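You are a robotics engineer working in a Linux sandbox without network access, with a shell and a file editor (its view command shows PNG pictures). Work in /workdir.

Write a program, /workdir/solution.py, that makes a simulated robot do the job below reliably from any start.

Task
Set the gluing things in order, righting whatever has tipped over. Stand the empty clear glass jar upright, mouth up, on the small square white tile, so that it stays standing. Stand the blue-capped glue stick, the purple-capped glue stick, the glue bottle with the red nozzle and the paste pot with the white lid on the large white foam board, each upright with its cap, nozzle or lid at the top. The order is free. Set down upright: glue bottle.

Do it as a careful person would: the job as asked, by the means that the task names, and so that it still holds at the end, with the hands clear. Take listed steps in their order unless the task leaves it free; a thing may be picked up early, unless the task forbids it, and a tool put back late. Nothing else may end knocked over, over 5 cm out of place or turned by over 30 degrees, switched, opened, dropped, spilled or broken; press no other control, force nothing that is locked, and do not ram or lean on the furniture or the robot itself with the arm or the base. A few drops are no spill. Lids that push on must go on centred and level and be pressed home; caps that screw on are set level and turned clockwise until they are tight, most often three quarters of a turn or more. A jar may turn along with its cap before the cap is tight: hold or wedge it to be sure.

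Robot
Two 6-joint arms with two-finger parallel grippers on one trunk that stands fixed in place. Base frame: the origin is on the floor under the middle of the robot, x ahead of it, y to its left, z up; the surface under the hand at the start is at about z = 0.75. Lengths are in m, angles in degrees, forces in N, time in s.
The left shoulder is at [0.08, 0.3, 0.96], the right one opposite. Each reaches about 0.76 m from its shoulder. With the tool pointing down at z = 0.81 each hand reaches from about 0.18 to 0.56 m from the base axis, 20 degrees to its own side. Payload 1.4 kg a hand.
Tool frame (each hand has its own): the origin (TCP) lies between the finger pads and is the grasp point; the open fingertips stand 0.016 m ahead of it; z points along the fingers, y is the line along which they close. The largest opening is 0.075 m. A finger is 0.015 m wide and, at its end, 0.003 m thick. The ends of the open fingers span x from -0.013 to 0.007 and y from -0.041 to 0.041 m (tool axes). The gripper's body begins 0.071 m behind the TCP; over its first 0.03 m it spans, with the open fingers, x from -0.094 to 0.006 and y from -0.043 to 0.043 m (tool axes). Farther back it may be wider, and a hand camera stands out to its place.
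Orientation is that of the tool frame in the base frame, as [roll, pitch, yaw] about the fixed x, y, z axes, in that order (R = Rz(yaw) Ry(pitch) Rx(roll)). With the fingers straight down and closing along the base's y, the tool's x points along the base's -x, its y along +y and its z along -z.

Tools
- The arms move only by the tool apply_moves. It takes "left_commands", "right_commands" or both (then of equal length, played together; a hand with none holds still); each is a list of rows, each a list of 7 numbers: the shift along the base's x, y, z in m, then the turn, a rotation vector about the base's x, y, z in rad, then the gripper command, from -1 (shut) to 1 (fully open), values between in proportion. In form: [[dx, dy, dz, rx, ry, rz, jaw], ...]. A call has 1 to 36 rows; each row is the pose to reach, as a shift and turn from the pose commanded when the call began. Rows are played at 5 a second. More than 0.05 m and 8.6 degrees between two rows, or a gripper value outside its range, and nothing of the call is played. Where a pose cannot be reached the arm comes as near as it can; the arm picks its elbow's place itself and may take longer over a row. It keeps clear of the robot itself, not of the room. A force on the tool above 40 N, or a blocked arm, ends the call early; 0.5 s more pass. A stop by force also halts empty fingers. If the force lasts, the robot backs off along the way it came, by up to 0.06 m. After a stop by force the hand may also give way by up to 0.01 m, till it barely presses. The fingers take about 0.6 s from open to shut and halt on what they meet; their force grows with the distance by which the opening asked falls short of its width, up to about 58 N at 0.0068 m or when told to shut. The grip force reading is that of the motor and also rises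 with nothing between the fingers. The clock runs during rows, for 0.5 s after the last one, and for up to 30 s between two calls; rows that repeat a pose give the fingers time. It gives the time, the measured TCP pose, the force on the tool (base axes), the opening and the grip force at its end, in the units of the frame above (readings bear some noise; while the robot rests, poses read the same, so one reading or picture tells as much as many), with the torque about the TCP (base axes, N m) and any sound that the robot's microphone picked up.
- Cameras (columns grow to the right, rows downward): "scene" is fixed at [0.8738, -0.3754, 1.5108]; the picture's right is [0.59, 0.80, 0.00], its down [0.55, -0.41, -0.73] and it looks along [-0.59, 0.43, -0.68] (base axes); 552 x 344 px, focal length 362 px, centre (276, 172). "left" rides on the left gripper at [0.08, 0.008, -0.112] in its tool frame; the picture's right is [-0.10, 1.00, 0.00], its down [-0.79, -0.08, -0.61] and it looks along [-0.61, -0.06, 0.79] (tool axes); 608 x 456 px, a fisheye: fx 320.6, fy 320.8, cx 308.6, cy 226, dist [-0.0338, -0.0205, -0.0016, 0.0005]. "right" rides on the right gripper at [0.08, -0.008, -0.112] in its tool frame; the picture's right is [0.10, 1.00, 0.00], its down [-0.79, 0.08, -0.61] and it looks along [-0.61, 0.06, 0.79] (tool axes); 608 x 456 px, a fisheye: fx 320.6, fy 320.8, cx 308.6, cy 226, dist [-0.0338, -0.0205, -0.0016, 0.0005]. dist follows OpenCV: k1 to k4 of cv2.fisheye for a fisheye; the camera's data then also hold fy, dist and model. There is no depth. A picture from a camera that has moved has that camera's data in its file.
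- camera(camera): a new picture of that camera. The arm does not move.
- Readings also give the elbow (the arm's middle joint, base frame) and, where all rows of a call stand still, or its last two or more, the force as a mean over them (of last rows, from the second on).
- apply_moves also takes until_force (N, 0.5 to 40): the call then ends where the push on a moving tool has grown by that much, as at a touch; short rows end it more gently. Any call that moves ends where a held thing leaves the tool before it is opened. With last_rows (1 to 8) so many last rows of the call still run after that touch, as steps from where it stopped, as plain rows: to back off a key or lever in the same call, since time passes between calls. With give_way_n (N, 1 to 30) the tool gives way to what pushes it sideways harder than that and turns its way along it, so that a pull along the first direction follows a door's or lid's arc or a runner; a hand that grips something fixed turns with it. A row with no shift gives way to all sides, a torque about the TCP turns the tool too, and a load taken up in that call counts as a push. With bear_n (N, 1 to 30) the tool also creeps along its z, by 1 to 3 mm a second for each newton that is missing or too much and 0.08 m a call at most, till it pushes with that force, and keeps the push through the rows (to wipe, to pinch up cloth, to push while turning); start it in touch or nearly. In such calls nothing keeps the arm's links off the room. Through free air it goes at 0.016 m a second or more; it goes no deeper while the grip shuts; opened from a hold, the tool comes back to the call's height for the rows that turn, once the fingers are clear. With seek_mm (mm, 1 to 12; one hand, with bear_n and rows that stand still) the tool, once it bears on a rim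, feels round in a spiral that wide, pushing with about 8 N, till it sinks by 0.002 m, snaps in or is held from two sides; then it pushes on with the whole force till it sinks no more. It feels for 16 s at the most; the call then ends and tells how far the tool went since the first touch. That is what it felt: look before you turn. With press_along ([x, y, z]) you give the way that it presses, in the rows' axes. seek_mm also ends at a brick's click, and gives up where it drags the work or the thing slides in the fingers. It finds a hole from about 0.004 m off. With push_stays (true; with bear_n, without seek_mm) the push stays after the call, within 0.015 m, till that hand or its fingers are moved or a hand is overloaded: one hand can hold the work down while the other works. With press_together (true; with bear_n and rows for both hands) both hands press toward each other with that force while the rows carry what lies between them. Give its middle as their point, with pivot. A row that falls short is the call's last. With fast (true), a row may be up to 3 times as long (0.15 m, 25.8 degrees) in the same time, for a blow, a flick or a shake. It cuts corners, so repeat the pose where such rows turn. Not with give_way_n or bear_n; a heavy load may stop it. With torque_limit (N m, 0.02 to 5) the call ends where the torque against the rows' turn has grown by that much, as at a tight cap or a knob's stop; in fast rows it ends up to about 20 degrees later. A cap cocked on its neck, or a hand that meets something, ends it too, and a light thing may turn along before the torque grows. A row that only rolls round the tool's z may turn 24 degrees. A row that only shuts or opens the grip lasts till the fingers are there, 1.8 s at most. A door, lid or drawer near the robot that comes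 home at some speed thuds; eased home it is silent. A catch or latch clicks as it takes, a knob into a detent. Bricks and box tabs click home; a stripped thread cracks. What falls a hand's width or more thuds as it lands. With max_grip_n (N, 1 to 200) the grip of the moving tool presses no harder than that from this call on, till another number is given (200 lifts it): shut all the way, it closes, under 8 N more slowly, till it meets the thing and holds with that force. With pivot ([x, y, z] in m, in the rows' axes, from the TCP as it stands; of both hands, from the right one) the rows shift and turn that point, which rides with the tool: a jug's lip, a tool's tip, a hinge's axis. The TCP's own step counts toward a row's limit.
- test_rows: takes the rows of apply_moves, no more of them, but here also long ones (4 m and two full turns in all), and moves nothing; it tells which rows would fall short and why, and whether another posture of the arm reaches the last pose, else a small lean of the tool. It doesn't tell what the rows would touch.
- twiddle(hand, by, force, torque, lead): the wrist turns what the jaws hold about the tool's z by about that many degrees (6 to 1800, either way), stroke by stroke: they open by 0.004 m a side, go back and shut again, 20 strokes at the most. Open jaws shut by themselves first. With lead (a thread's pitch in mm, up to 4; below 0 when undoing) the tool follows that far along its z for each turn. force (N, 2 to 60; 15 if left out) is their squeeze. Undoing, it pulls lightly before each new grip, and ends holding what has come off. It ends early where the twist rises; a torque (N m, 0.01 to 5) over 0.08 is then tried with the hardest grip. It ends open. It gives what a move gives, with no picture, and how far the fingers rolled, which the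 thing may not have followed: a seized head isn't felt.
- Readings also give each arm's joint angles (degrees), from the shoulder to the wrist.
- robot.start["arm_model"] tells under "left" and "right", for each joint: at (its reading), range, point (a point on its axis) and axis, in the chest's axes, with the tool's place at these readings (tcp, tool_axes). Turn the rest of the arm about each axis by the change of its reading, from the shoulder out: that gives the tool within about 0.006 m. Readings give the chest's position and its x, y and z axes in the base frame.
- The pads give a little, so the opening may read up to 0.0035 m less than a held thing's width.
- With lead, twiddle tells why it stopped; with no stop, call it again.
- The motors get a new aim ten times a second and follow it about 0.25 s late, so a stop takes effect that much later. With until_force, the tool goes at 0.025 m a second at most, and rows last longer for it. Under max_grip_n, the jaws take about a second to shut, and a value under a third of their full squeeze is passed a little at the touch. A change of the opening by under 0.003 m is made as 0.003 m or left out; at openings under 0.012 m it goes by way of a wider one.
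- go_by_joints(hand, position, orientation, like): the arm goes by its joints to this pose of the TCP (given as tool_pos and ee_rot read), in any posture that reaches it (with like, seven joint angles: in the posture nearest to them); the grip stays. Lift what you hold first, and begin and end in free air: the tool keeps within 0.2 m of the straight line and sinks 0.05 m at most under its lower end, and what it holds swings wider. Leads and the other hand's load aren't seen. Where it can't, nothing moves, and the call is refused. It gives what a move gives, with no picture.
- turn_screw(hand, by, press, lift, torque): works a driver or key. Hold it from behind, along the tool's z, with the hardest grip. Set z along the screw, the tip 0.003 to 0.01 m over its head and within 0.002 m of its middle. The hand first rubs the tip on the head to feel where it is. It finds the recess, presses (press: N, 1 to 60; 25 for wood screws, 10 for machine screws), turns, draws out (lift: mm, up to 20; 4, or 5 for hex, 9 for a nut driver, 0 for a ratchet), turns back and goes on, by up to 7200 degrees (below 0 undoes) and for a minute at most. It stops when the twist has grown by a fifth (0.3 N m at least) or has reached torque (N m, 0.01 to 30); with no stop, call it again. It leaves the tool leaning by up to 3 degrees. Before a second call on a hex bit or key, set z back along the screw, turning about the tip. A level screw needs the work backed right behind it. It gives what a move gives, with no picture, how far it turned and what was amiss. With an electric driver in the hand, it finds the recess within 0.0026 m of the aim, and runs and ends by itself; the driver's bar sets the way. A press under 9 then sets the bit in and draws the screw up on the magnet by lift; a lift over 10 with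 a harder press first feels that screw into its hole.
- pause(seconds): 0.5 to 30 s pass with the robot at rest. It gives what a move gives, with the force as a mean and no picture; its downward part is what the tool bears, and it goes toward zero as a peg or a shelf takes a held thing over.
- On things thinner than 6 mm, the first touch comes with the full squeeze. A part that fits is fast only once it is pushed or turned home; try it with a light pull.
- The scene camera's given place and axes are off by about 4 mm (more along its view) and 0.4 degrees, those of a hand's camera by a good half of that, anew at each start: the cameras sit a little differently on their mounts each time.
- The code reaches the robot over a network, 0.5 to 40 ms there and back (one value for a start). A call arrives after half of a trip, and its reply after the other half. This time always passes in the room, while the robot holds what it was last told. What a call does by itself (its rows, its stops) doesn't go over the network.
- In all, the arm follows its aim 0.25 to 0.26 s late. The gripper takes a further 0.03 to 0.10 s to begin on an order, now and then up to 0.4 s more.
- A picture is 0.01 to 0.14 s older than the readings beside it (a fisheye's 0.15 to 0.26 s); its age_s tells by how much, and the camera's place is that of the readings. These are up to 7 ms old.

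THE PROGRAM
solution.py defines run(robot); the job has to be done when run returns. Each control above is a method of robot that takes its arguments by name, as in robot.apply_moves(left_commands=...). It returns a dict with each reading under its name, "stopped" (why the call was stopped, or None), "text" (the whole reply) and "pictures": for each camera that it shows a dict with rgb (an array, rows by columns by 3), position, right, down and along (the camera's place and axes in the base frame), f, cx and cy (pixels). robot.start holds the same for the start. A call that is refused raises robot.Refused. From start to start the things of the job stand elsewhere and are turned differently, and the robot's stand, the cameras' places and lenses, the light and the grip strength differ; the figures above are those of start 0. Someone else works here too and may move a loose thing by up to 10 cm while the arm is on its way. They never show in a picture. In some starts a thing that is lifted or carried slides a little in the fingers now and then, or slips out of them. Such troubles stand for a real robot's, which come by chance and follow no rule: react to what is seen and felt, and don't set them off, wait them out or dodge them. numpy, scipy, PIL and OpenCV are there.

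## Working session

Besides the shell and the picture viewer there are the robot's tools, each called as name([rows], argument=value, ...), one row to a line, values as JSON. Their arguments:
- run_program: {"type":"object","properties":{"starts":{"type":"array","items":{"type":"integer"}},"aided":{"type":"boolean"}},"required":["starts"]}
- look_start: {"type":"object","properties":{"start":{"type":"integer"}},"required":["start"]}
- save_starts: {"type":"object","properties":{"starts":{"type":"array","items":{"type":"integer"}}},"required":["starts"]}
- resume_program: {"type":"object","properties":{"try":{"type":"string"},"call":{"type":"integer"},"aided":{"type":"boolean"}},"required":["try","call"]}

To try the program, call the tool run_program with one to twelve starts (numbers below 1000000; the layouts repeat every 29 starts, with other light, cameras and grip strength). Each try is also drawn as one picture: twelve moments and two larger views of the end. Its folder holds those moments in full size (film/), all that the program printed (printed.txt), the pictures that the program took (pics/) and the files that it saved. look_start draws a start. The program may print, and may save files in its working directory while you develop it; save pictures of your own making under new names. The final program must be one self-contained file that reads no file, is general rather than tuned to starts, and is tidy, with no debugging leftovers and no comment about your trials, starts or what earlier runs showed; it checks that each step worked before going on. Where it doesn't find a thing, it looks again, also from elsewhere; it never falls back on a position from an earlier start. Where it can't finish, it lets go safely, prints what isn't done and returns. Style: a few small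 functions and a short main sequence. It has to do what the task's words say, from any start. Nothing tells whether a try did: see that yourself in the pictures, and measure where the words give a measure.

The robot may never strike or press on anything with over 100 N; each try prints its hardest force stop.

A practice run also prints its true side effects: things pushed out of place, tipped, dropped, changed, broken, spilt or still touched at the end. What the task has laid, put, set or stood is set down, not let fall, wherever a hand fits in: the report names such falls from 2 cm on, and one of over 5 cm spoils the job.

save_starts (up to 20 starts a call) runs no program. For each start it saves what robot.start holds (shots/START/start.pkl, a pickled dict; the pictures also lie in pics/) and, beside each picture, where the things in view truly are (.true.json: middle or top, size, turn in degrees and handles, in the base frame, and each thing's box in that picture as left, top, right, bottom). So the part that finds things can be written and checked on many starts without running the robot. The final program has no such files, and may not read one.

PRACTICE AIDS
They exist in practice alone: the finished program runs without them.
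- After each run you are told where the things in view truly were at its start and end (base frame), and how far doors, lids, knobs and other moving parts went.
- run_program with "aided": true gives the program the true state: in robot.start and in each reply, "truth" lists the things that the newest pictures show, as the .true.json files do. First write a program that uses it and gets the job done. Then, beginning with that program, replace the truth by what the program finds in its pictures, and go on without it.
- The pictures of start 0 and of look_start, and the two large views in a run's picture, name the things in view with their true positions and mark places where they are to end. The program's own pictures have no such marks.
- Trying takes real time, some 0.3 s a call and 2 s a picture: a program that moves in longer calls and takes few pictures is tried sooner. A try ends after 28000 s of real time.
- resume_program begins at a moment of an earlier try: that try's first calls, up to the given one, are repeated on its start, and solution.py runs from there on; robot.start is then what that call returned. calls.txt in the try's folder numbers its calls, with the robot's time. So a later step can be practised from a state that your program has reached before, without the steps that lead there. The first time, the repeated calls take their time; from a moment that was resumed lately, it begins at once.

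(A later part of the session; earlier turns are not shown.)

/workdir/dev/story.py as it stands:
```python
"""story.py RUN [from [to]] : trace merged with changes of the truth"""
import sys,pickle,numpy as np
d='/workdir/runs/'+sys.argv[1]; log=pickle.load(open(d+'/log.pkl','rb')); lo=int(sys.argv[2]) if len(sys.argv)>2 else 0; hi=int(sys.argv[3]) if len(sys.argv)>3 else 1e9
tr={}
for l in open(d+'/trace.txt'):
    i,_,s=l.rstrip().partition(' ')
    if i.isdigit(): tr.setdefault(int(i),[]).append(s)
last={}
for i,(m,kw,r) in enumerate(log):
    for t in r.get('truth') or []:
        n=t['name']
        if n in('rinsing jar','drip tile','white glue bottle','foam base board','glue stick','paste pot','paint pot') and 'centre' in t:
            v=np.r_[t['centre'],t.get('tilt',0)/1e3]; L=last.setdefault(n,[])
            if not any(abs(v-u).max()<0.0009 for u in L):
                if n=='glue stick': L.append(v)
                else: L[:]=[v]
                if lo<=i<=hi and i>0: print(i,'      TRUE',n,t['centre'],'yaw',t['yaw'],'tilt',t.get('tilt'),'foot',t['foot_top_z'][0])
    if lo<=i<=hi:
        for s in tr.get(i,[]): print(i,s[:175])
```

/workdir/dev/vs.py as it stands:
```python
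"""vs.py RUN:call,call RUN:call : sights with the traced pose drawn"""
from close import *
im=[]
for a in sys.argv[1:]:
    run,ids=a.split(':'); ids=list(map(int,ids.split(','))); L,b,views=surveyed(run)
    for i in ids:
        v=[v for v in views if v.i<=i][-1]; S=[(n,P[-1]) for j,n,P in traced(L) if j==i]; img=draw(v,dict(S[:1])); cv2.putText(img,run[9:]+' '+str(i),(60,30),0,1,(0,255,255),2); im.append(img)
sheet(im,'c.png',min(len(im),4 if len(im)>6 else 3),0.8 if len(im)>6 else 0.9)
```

View /workdir/view/c.png

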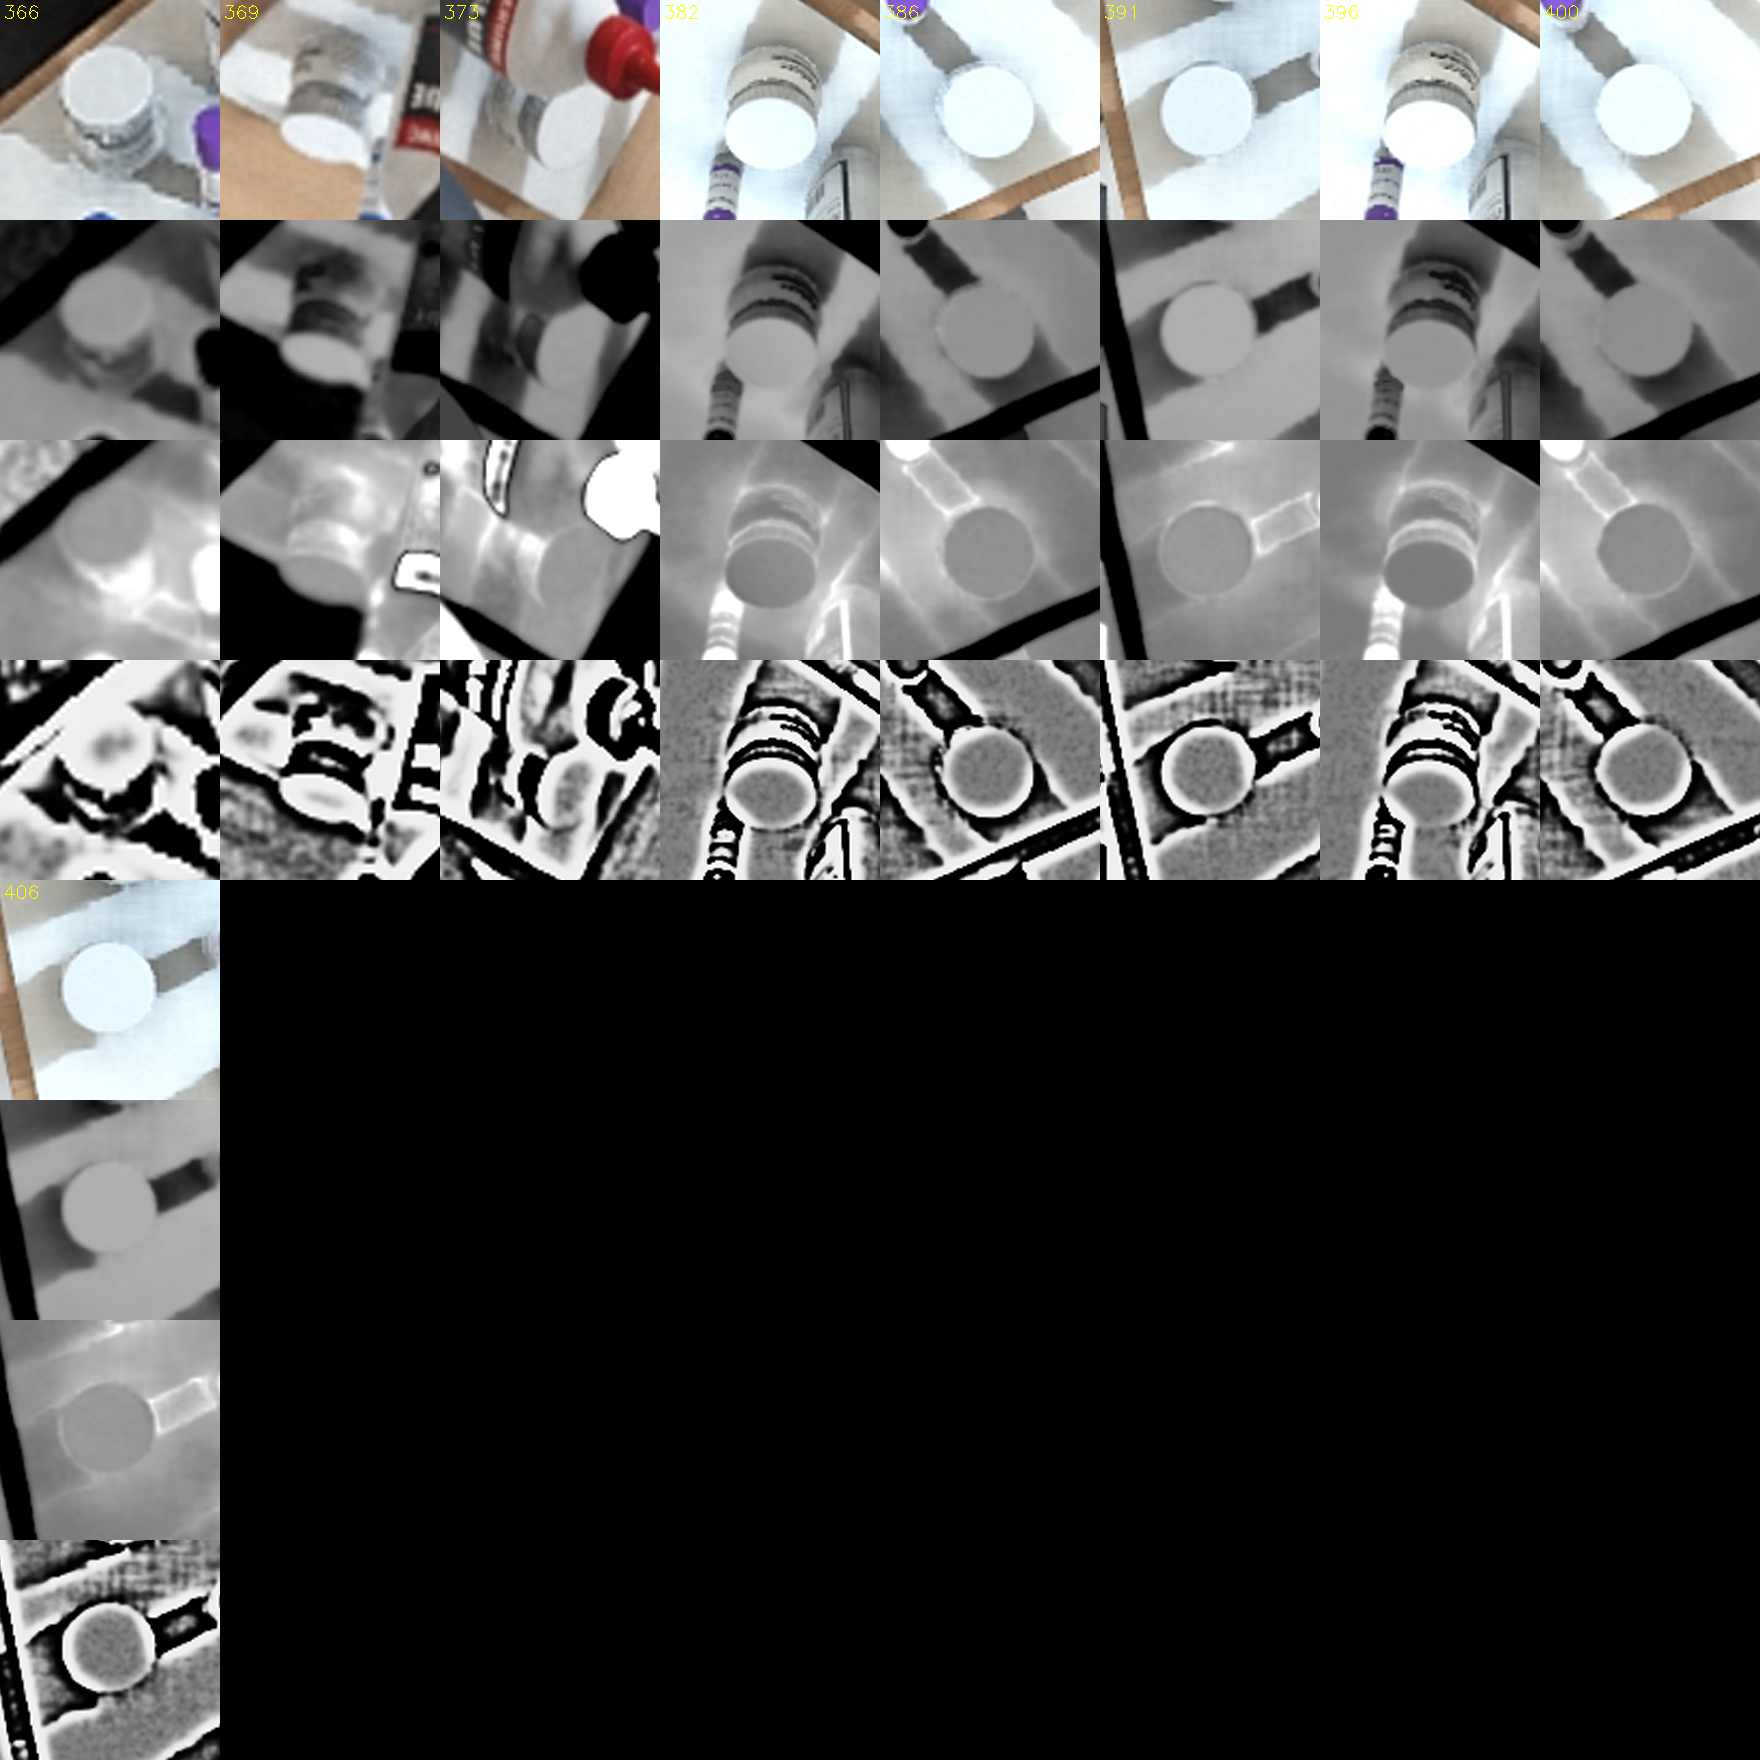

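```bash
cd /workdir/dev; python story.py 015_start28 249 338 | grep -v "settle\|lower" | cut -c1-150 | tail -32; python story.py 015_start28 127 192 | grep -E "paste|bott|TROUB" | cut -c1-150; grep "search jar False" /workdir/runs/012_start5/trace.txt | head -1 | cut -c1-100; python vs.py 015_start28:147,177,190 015_start21:140,147 015_start24:265
```

```text
278       TRUE rinsing jar [0.537, 0.384, 0.821] yaw -40.0 tilt 90 foot 0.786
279       TRUE rinsing jar [0.537, 0.384, 0.82] yaw -40.0 tilt 90 foot 0.786
280 slide jar 1 0.4695 0.347 0.05579
280 held jar (0.5046 0.3421 0.8230 h51.2 t91.0 l-2) 60.5
281       TRUE rinsing jar [0.457, 0.404, 0.824] yaw 15.0 tilt 88 foot 0.787
282       TRUE rinsing jar [0.46, 0.402, 0.822] yaw 14.0 tilt 89 foot 0.786
283       TRUE rinsing jar [0.455, 0.401, 0.818] yaw 14.0 tilt 89 foot 0.781
284       TRUE rinsing jar [0.454, 0.401, 0.819] yaw 14.0 tilt 89 foot 0.783
285       TRUE rinsing jar [0.456, 0.402, 0.821] yaw 14.0 tilt 89 foot 0.784
287 slide jar 0 0.6777 0.5777 0.07518
287 held jar (0.4697 0.3516 0.8222 h105.1 t90.0 l0) 60.5
288       TRUE rinsing jar [0.455, 0.402, 0.796] yaw 14.0 tilt 89 foot 0.76
289       TRUE rinsing jar [0.452, 0.403, 0.789] yaw 14.0 tilt 88 foot 0.752
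290       TRUE rinsing jar [0.458, 0.403, 0.786] yaw 14.0 tilt 89 foot 0.75
291       TRUE rinsing jar [0.457, 0.403, 0.784] yaw 14.0 tilt 89 foot 0.748
293       TRUE rinsing jar [0.457, 0.404, 0.783] yaw 14.0 tilt 90 foot 0.747
294       TRUE rinsing jar [0.455, 0.404, 0.783] yaw 14.0 tilt 90 foot 0.749
297 sight jar (0.4704 0.3514 0.7830 h105.0 t90.0 l0) (0.4684 0.3480 0.7870 h104.0 t90.0 l0) 0.4632
297 plan jar left 4.399 (0.4563 0.3965 0.7830 h104.0 t215.0 l0) (0.3788 0.2280 0.8060 h-60.0 t125.0 l0)
300 search jar True 4 (0.4484 0.2313 0.7500 h-0.0 t0.0 l0) [ 0.47  0.22 -0.04  0.28  0.62  0.39  0.46  0.04 -0.04]
300 TROUBLE the jar has moved
317 search tile True 0 (0.3806 0.2280 0.7500 h-10.9 t0.0 l0) [1.12 0.97 0.97 0.85 0.97]
317 search paint pot True 0 (0.4805 0.2559 0.7500 h37.2 t-0.0 l0) [0.94 0.8  0.79 0.8  0.12 0.41 0.44 0.39 0.34]
317 search jar True 5 (0.4671 0.3604 0.7830 h104.9 t90.0 l0) [0.08 0.39 0.07 0.14 0.15 0.83 0.65 0.34 0.22]
317 mouth 1.221
317 plan jar left 4.424 (0.4542 0.4088 0.7830 h104.9 t215.0 l0) (0.3806 0.2280 0.8060 h-60.0 t125.0 l0)
318       TRUE rinsing jar [0.407, 0.448, 0.783] yaw 45.0 tilt 90 foot 0.741
320 search jar True 5 (0.4384 0.4136 0.7830 h135.6 t90.0 l0) [ 0.07 -0.11  0.31  0.43  0.27  0.81  0.4   0.24  0.26]
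320 TROUBLE the jar has moved
338 search jar True 0 (0.4389 0.4198 0.7830 h134.6 t90.0 l0) [0.82 0.44 0.46 0.17 0.07 0.71 0.68 0.43 0.27]
338 mouth 1.135
338 plan purple stick right 5.409 (0.5986 -0.1131 0.7930 h60.0 t140.0 l0) (0.3903 -0.2374 0.7980 h60.0 t140.0 l0)
127 search bottle True 0 (0.5469 -0.0666 0.7500 h-3.1 t-0.0 l0) [0.92 0.77 0.66 0.77 0.7  0.13 0.15 0.14 0.09]
127 plan paste pot left 3.969 (0.4402 0.0371 0.7780 h-75.0 t135.0 l0) (0.3953 -0.1724 0.7830 h-90.0 t135.0 l0)
131 search paste pot True 0 (0.4399 0.0368 0.7500 h6.4 t0.0 l-0) [ 0.55  0.55  0.42 -0.03  0.23  0.17  0.08  0.25  0.18]
133 sight paste pot (0.4402 0.0371 0.7500 h-75.0 t0.0 l0) (0.4411 0.0325 0.7486 h-75.0 t-0.0 l-0) 0.5353
141 sight paste pot (0.4411 0.0325 0.7500 h-75.0 t-0.0 l-0) (0.4403 0.0339 0.7493 h-75.0 t-0.0 l-0) 0.4458
147 sight paste pot (0.4403 0.0339 0.7500 h-75.0 t-0.0 l-0) (0.4403 0.0339 0.7493 h-75.0 t-0.0 l-0) 0.08717
148 TROUBLE the paste pot is not where it was expected
173 search bottle True 0 (0.5475 -0.0653 0.7500 h-3.6 t-0.0 l0) [0.87 0.71 0.72 0.72 0.46 0.15 0.14 0.12 0.1 ]
173 search paste pot True 0 (0.4395 0.0371 0.7500 h-6.7 t0.0 l-0) [1.18 1.04 0.09 0.11 0.06 0.47 0.43 0.43 0.36]
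173 plan paste pot left 3.97 (0.4395 0.0371 0.7780 h-75.0 t135.0 l0) (0.3953 -0.1724 0.7830 h-90.0 t135.0 l0)
177 search paste pot True 1 (0.6499 -0.0498 0.7500 h6.6 t-0.0 l-0) [0.49 0.58 0.1  0.39 0.13 0.32 0.17 0.19 0.22]
179 sight paste pot (0.4395 0.0371 0.7500 h-75.0 t0.0 l0) (0.4411 0.0323 0.7488 h-75.0 t-0.0 l-0) 0.55
182 sight paste pot (0.4411 0.0323 0.7500 h-75.0 t-0.0 l-0) (0.4404 0.0329 0.7491 h-75.0 t-0.0 l-0) 0.5559
190 sight paste pot (0.4404 0.0329 0.7500 h-75.0 t-0.0 l-0) (0.4404 0.0328 0.7491 h-75.0 t-0.0 l-0) 0.1871
191       TRUE paste pot [0.439, 0.037, 0.775] yaw -90.0 tilt 0 foot 0.75
191 grip paste pot 0.0497
46 search jar False 4 (0.6727 0.1228 0.7830 h319.4 t90.0 l0) [0.21 0.14 0.3  0.2  0.5  0.45 0.33 0.3
```

View /workdir/view/c.png

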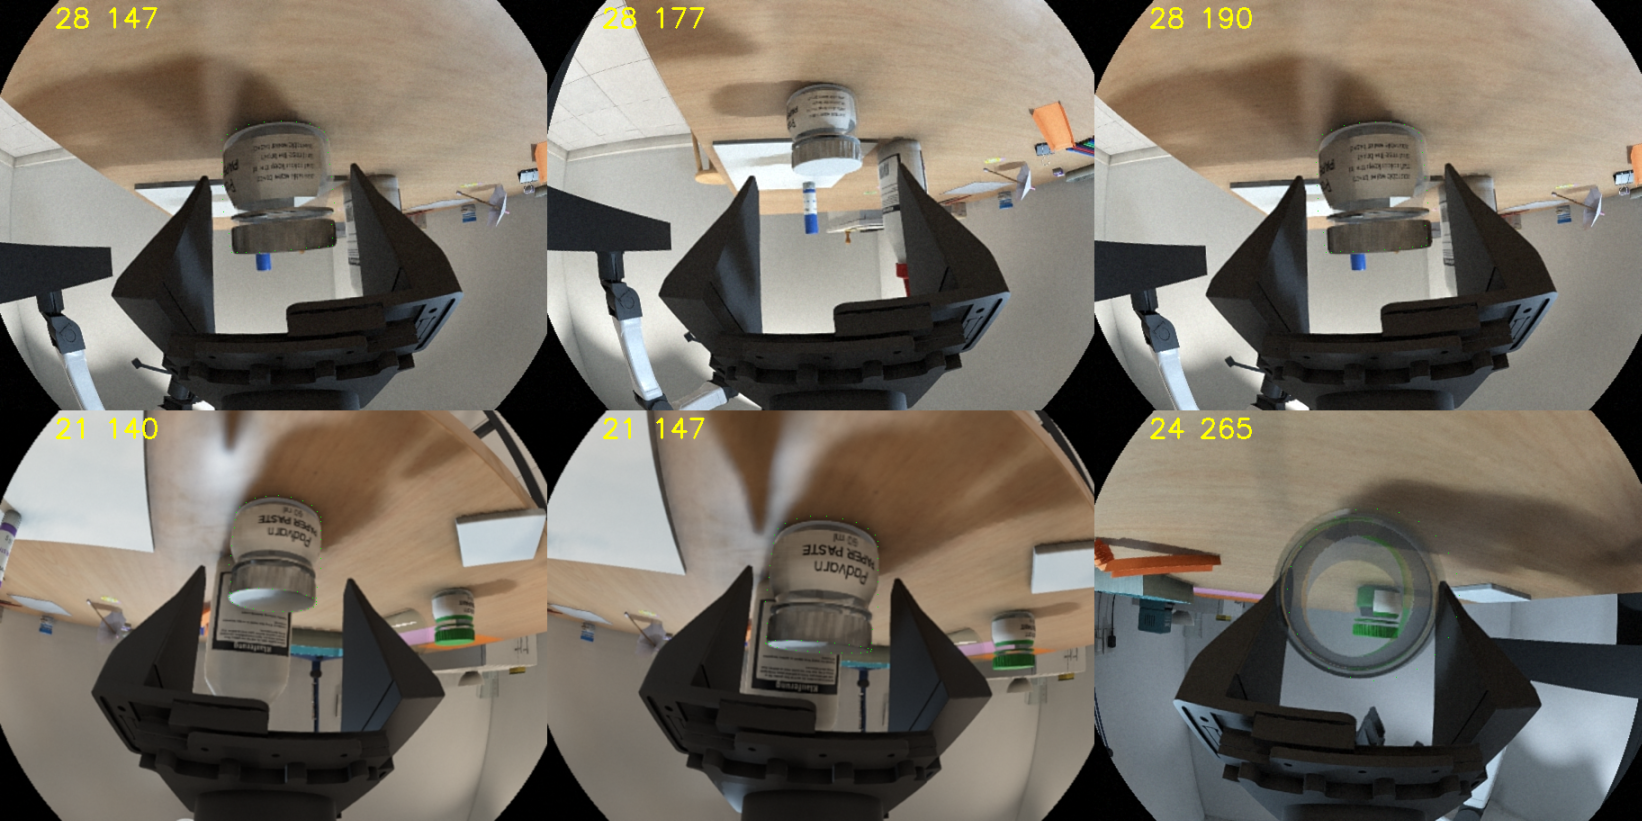

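```bash
cd /workdir/dev && cat build.sh && wc -l p*.py && cat p1_geometry.py
```

```text
#!/bin/bash
# build.sh [dev|final]  -> core.py (all parts + trace) and solution.py
cd /workdir/dev
cat p1_geometry.py p2_vision.py p3_plan.py p4_*.py p5_*.py > all.py
cat all.py tracer.py > core.py
if [ "$1" = stage ]; then cat core.py tail.py stage.py > ../solution.py; elif [ "$1" = dev ]; then cat core.py tail.py > ../solution.py; elif [ "$1" = final ]; then grep -v '^ *trace(' all.py > ../solution.py; fi
  338 p1_geometry.py
  245 p2_vision.py
  229 p3_plan.py
  150 p4_find.py
  278 p5_job.py
    6 pics.py
   45 posefit.py
 1291 total
"""Stand the glass jar on the tile and the four glue things on the foam board.

A pose is (x, y, z, heading, tilt, lean): the frame is turned by tilt about y, by lean about x,
then by heading about z. A thing's origin is the middle of its foot, so tilt 0 is upright.
A hand that points straight down has tilt pi.
"""
from collections import namedtuple

import cv2
import numpy as np
from scipy.ndimage import map_coordinates
from scipy.spatial.transform import Rotation

TABLE = 0.75
UP = np.array([0.0, 0.0, 1.0])
DEG = np.pi / 180
RNG = np.random.default_rng(0)


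class Trouble(Exception):
    """A step did not work as planned."""


# ---------------------------------------------------------------- things

# A part is a frustum about the thing's z. `rims` tells which of its ends show as edges.
Part = namedtuple("Part", "low high foot head colour rims flat power", defaults=((1, 1), 1, 2))
SHAPES = {
    "board": [Part(0.005, 0.005, 0.12, 0.12, "white", flat=0.17 / 0.24, power=60)],
    "tile": [Part(0.006, 0.006, 0.035, 0.035, "white", power=60)],
    "bottle": [Part(0.134, 0.148, 0.014, 0.014, "red"),
               Part(0.150, 0.175, 0.006, 0.003, "red", (0, 1)),
               Part(0.098, 0.134, 0.033, 0.014, "solid", (0, 0), 0.72, 2.4),
               Part(0.002, 0.098, 0.033, 0.033, "solid", (1, 0), 0.64, 3)],
    "blue stick": [Part(0.054, 0.083, 0.010, 0.010, "blue"),
                   Part(0.0, 0.054, 0.010, 0.010, "solid", (1, 0))],
    "purple stick": [Part(0.054, 0.083, 0.010, 0.010, "purple"),
                     Part(0.0, 0.054, 0.010, 0.010, "solid", (1, 0))],
    "paint pot": [Part(0.041, 0.053, 0.024, 0.024, "green"),
                  Part(0.001, 0.037, 0.026, 0.026, "solid", (1, 0))],
    "paste pot": [Part(0.053, 0.053, 0.024, 0.024, "white"),
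                  Part(0.041, 0.053, 0.024, 0.024, "solid", (0, 1)),
                  Part(0.001, 0.037, 0.026, 0.026, "solid", (1, 0))],
    "jar": [Part(0.001, 0.073, 0.033, 0.033, "glass", (1, 0)),
            Part(0.075, 0.088, 0.030, 0.030, "glass", (0, 1))],
}
SUPPORTS = ("board", "tile")
STRIPES = {"blue stick": 0.014, "purple stick": 0.014, "paste pot": 0.038}      # dark rings, by height

# Where a thing goes, and how it may be gripped when upright and when lying. A grip tells the
# distance from the foot, how far the axis lies beyond the TCP, and the width between the fingers.
Grip = namedtuple("Grip", "height depth width")
Job = namedtuple("Job", "support spot upright lying")
JOBS = {
    "blue stick": Job("board", (0.035, -0.075), [Grip(0.043, 0, 0.020)], [Grip(0.045, 0.012, 0.020)]),
    "purple stick": Job("board", (0.035, -0.005), [Grip(0.043, 0, 0.020)], [Grip(0.045, 0.012, 0.020)]),
    "paste pot": Job("board", (-0.035, -0.01), [Grip(0.028, 0, 0.050)], [Grip(0.028, 0, 0.050)]),
    "bottle": Job("board", (0.0, 0.07), [Grip(0.150, 0, 0.029)], [Grip(0.075, 0.006, 0.065)]),
    "jar": Job("tile", (0, 0), [Grip(0.055, 0, 0.065)],
               [Grip(0.05, 0, 0.065), Grip(0.04, 0.008, 0.065), Grip(0.02, 0.005, 0.065)]),
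}


def unit(v):
    return v / (np.linalg.norm(v, axis=-1, keepdims=True) + 1e-12)


def dot(a, b):
    return (a * b).sum(-1)


def wrap(angle):
    return (angle + np.pi) % (2 * np.pi) - np.pi


def grid(*values):
    """All combinations of the values, one a row."""
    return np.stack(np.meshgrid(*values, indexing="ij"), -1).reshape(-1, len(values)).astype(float)


def poses_at(places, headings=0.0, tilts=0.0, leans=0.0):
    """The poses at each of the places with each combination of the angles."""
    places, angles = np.atleast_2d(places), grid(headings, tilts, leans)
    return np.c_[np.repeat(places, len(angles), 0), np.tile(angles, (len(places), 1))]


def frame(pose):
    """The axes of poses, as matrix columns."""
    angles = np.moveaxis(pose[..., 3:], -1, 0)
    (ch, ct, cl), (sh, st, sl) = np.cos(angles), np.sin(angles)
    rows = [ch * ct - sh * sl * st, -sh * cl, ch * st + sh * sl * ct,
            sh * ct + ch * sl * st, ch * cl, sh * st - ch * sl * ct, -cl * st, sl, cl * ct]
    return np.stack(rows, -1).reshape(pose.shape[:-1] + (3, 3))


def to_world(pose, points):
    return pose[..., None, :3] + points @ frame(pose).swapaxes(-1, -2)


def shifted(pose, along=0.0, up=0.0):
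    """Poses moved along their own z and upward."""
    moved = np.array(pose)
    moved[..., :3] += along * frame(pose)[..., 2] + up * UP
    return moved


def middle(pose):
    """About the middle of a thing."""
    return shifted(pose, 0.044)[:3]


def carried(pose, old, new):
    """Where a pose goes that rides on a frame of the same heading and lean as this moves from old to new."""
    place = new[:3] + frame(new) @ frame(old).T @ (pose[:3] - old[:3])
    return np.r_[place, pose[3:] + new[3:] - old[3:]]


def stride(steps):
    """The length of changes of pose, a radian counting as 0.35 m."""
    return np.linalg.norm(steps * [1, 1, 1, 0.35, 0.35, 0.35], axis=-1)


def progress(way):
    """How far along a row of poses each of them lies."""
    return np.r_[0, np.cumsum(stride(np.diff(way, axis=0)))]


def is_upright(pose):
    return np.cos(pose[..., 4]) > 0.9


def lying_height(name):
    return max(part.foot * part.flat for part in SHAPES[name])


def distance_to(name, pose, points):
    """Signed distance from points to a thing, each part taken as round."""
    local = (points - pose[:3]) @ frame(pose)
    radial, z, nearest = np.hypot(local[..., 0], local[..., 1]), local[..., 2], np.inf
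    for part in SHAPES[name]:
        out = radial - np.interp(z, [part.low, part.high], [part.foot, part.head])
        over = np.maximum(part.low - z, z - part.high)
        gap = np.hypot(out.clip(0), over.clip(0)) + np.maximum(out, over).clip(None, 0)
        nearest = np.minimum(nearest, gap)
    return nearest


def ring(part, end, angles):
    """Points on a part's foot (end 0) or head (end 1)."""
    c, s = np.cos(angles), np.sin(angles)
    radius = (part.foot, part.head)[end] * (abs(c) ** part.power + abs(s) ** part.power) ** (-1 / part.power)
    return np.stack([radius * c * part.flat, radius * s, 0 * c + (part.low, part.high)[end]], -1)


def rims(part):
    angles = np.linspace(0, 2 * np.pi, 96 if part.power > 9 else 16, endpoint=False)
    return np.vstack([ring(part, end, angles) for end in (0, 1)])


def skin(name):
    """A few points on a thing's surface, in its own frame."""
    return np.vstack([rims(part) for part in SHAPES[name]])


# ---------------------------------------------------------------- arms

UPPER_ARM, FOREARM = 0.264, 0.2522
FRICTION = np.array([0.2, 0.5, 0.35, 0.25, 0.38, 0.28]) * DEG       # how far each joint trails its command
OFFSET_SPREAD = np.array([0.5, 0.6, 0.5, 0.5, 0.4, 3, 2, 3]) * DEG      # how far off each pivot may read
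CAMERA = np.array([0.08, 0.0, -0.112])
FINGERTIPS = np.array([[0.0057, -0.0395, 0.016], [0.0057, 0.0395, 0.016]])
# The open hand as balls (x, y, z, radius) in the tool frame.
FINGER = np.array([[2, 39.5, 12, 5], [-8, 39.5, 12, 5], [0, 42, -3, 7], [-16, 42, -3, 7],
                   [-2, 46, -20, 9], [-26, 46, -20, 9], [-4, 50, -40, 12], [-26, 50, -40, 12],
                   [-48, 50, -44, 12], [-4, 50, -60, 12], [-32, 50, -60, 12], [-60, 50, -58, 12],
                   [-86, 50, -58, 12]]) / 1000
PALM = np.vstack([grid([-12, -44, -76], [-25, 0, 25], [-72], [17]),
                  grid([-44], [0], [-100, -133, -166], [35]),
                  grid([5, 30, 55], [0], [-115], [12]), [[88, 0, -120, 24]]]) / 1000
HAND = np.vstack([PALM, FINGER, FINGER * [1, -1, 1, 1]])


def linkage(sign, tcp, axes):
    """The six joints' places and axes at tool poses, and the angle left to the nearest limit."""
    tool_x, tool_z = axes[..., 0], axes[..., 2]
    wrist = tcp - 0.0436 * tool_x - 0.1665 * tool_z
    base = np.array([0.06, 0.3 * sign, 0.96]) + 0 * wrist
    out = unit((wrist - base) * [1, 1, 0])
    across = np.cross(UP, out)
    link = unit(tool_z - dot(tool_z, across)[..., None] * across)
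    hinge = np.cross(link, across)
    shoulder, knuckle = base + 0.02 * out, wrist - 0.074 * link
    span = knuckle - shoulder
    cosine = (dot(span, span) - UPPER_ARM ** 2 - FOREARM ** 2) / (2 * UPPER_ARM * FOREARM)
    bend = np.arccos(cosine.clip(-1, 1))
    lean = (np.arctan2(dot(span, out), span[..., 2])
            - np.arctan2(FOREARM * np.sin(bend), UPPER_ARM + FOREARM * np.cos(bend)))
    elbow = shoulder + UPPER_ARM * (np.sin(lean)[..., None] * out + np.cos(lean)[..., None] * UP)
    nod = wrap(np.arctan2(dot(link, out), link[..., 2]) - lean - bend - 13.8 * DEG)
    swing = np.arcsin(dot(tool_z, across).clip(-1, 1))
    roll = np.arccos(dot(hinge, -tool_x).clip(-1, 1))
    slack = np.min([bend - 15 * DEG, 155 * DEG - bend, lean + 60 * DEG, 88 * DEG - abs(nod),
                    75 * DEG - abs(swing), 118 * DEG - roll, out[..., 0] + 0.1], axis=0)
    places = np.stack([base, shoulder, elbow, knuckle, wrist, wrist], -2)
    return places, np.stack([UP + 0 * out, across, across, across, hinge, tool_z], -2), slack


def pivots(sign, tcp, axes):
    """The places and axes about which an arm may be off: its mount's x and y, then its joints."""
    places, joint_axes, _ = linkage(sign, tcp, axes)
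    return places[[0, 0, *range(6)]], np.r_[np.eye(3)[:2], joint_axes]


def pivot_slopes(sign, tcp, axes, point):
    """How a point on the tool shifts, and the tool turns, with each pivot (a column each)."""
    places, pivot_axes = pivots(sign, tcp, axes)
    return np.c_[np.cross(pivot_axes, point - places), pivot_axes].T


def change(old, new):
    """The shift and the turn from one (place, axes) to another."""
    return np.r_[new[0] - old[0], Rotation.from_matrix(new[1] @ old[1].T).as_rotvec()]


def changed(tool, step):
    return tool[0] + step[:3], Rotation.from_rotvec(step[3:]).as_matrix() @ tool[1]


def arm_balls(sign, poses):
    """Centres and radii of balls that cover hand, wrist and forearm."""
    places, axes, _ = linkage(sign, poses[..., :3], frame(poses))
    elbow, knuckle, wrist = places[..., 2, :], places[..., 3, :], places[..., 4, :]
    links = [wrist + 0.045 * axes[..., 4, :]] + [knuckle + u * (elbow - knuckle) for u in (0, 0.2, 0.4, 0.6)]
    centres = np.concatenate([to_world(poses, HAND[:, :3]), np.stack(links, -2)], -2)
    return centres, np.r_[HAND[:, 3], [0.048] * len(links)]


class Arm:
    """One arm, moved in true poses.

    `offsets` holds what its pivots are off by, `lead` how far each joint's command is ahead of it.
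    The TCP's place in the home pose is the datum at which the readings hold.
    """

    def __init__(self, robot, side):
        self.robot, self.side, self.sign = robot, side, 1 if side == "left" else -1
        self.note(robot.start)
        self.home, self.lead, self.jaw = self.tool, np.zeros(6), 1.0
        self.adjust(np.zeros(8))
        self.camera = (robot.start["pictures"][side]["position"] - self.tool[0]) @ self.tool[1]

    def note(self, reply):
        axes = Rotation.from_euler("xyz", reply[self.side + "_ee_rot"], degrees=True).as_matrix()
        self.tool = np.array(reply[self.side + "_tool_pos"]), axes
        self.opening = reply[self.side + "_opening"]

    def adjust(self, offsets):
        self.offsets, self.datum = offsets, 0
        self.datum = self.corrected(*self.home)[0] - self.home[0]

    def corrected(self, tcp, axes):
        """The tool's true place and axes for read ones."""
        places, pivot_axes = pivots(self.sign, tcp, axes)
        turns = Rotation.from_rotvec(self.offsets[:, None] * pivot_axes).as_matrix()
        for place, turn in zip(places[::-1], turns[::-1]):
            tcp, axes = place + turn @ (tcp - place), turn @ axes
        return tcp - self.datum, axes

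    def as_read(self, pose):
        """What the readings will say when the hand is truly at a pose."""
        tool = wanted = pose[:3], frame(pose)
        for _ in range(3):
            tool = changed(tool, change(self.corrected(*tool), wanted))
        return tool

    @property
    def pose(self):
        tcp, axes = self.corrected(*self.tool)
        heading, lean, tilt = Rotation.from_matrix(axes).as_euler("ZXY")
        return np.r_[tcp, heading, tilt % (2 * np.pi), lean]

    def play(self, steps, **options):
        rows = [[*map(float, step), self.jaw] for step in steps]
        try:
            reply = self.robot.apply_moves(**{self.side + "_commands": rows}, **options)
        except self.robot.Refused as refusal:
            raise Trouble(refusal) from refusal
        self.note(reply)
        return reply["stopped"]

    def pass_through(self, poses, eagerness=3.0, **options):
        """One call with a row for each pose, each joint led by what friction holds it back."""
        tool, steps = self.tool, []
        commanded = changed(tool, pivot_slopes(self.sign, *tool, tool[0])[:, 2:] @ self.lead)
        for pose in poses:
            last, tool = tool, self.as_read(pose)
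            slopes = pivot_slopes(self.sign, *tool, tool[0])[:, 2:]
            turns = np.linalg.solve(slopes, change(last, tool))
            self.lead = (self.lead + eagerness * turns).clip(-FRICTION, FRICTION)
            steps.append(change(commanded, changed(tool, slopes @ self.lead)))
        stopped = self.play(steps, **options)
        self.lead = (self.lead + np.linalg.solve(slopes, change(self.tool, tool))).clip(-FRICTION, FRICTION)
        if stopped:
            raise Trouble(stopped)

    def follow(self, way, speed, **options):
        """Go along a row of poses, easing in and out."""
        covered = progress(way)
        count = int(7.5 * covered[-1] / speed) + 2
        eased = covered[-1] * (1 - np.cos(np.linspace(0, np.pi, count + 1)[1:])) / 2
        poses = np.column_stack([np.interp(eased, covered, values) for values in way.T])
        for some in np.array_split(poses, (count + 35) // 36):
            self.pass_through(some, **options)

    def move(self, goal, speed=0.05, **options):
        self.follow(np.array([self.pose, goal]), speed, **options)

    def settle(self, goal, tolerance=0.0015):
        """Take out what is left between the hand and a pose."""
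        for _ in range(5):
            shift, turn = change(self.tool, self.as_read(goal)).reshape(2, 3) @ self.tool[1]
            miss = np.linalg.norm([shift * [0.7, 1, 0.5], turn * 0.06])
            trace("settle", miss * 1e3)
            if not tolerance < miss < (0.04 if self.holding else 0.02):
                break
            self.pass_through([goal] * 3, eagerness=0.7)
        if miss > 0.01:
            raise Trouble("the hand fell short of its pose")

    def set_jaw(self, value, **options):
        self.jaw = value
        self.play(np.zeros((5, 6)), **options)

    @property
    def holding(self):
        return self.jaw < 0 and self.opening > 0.008
```

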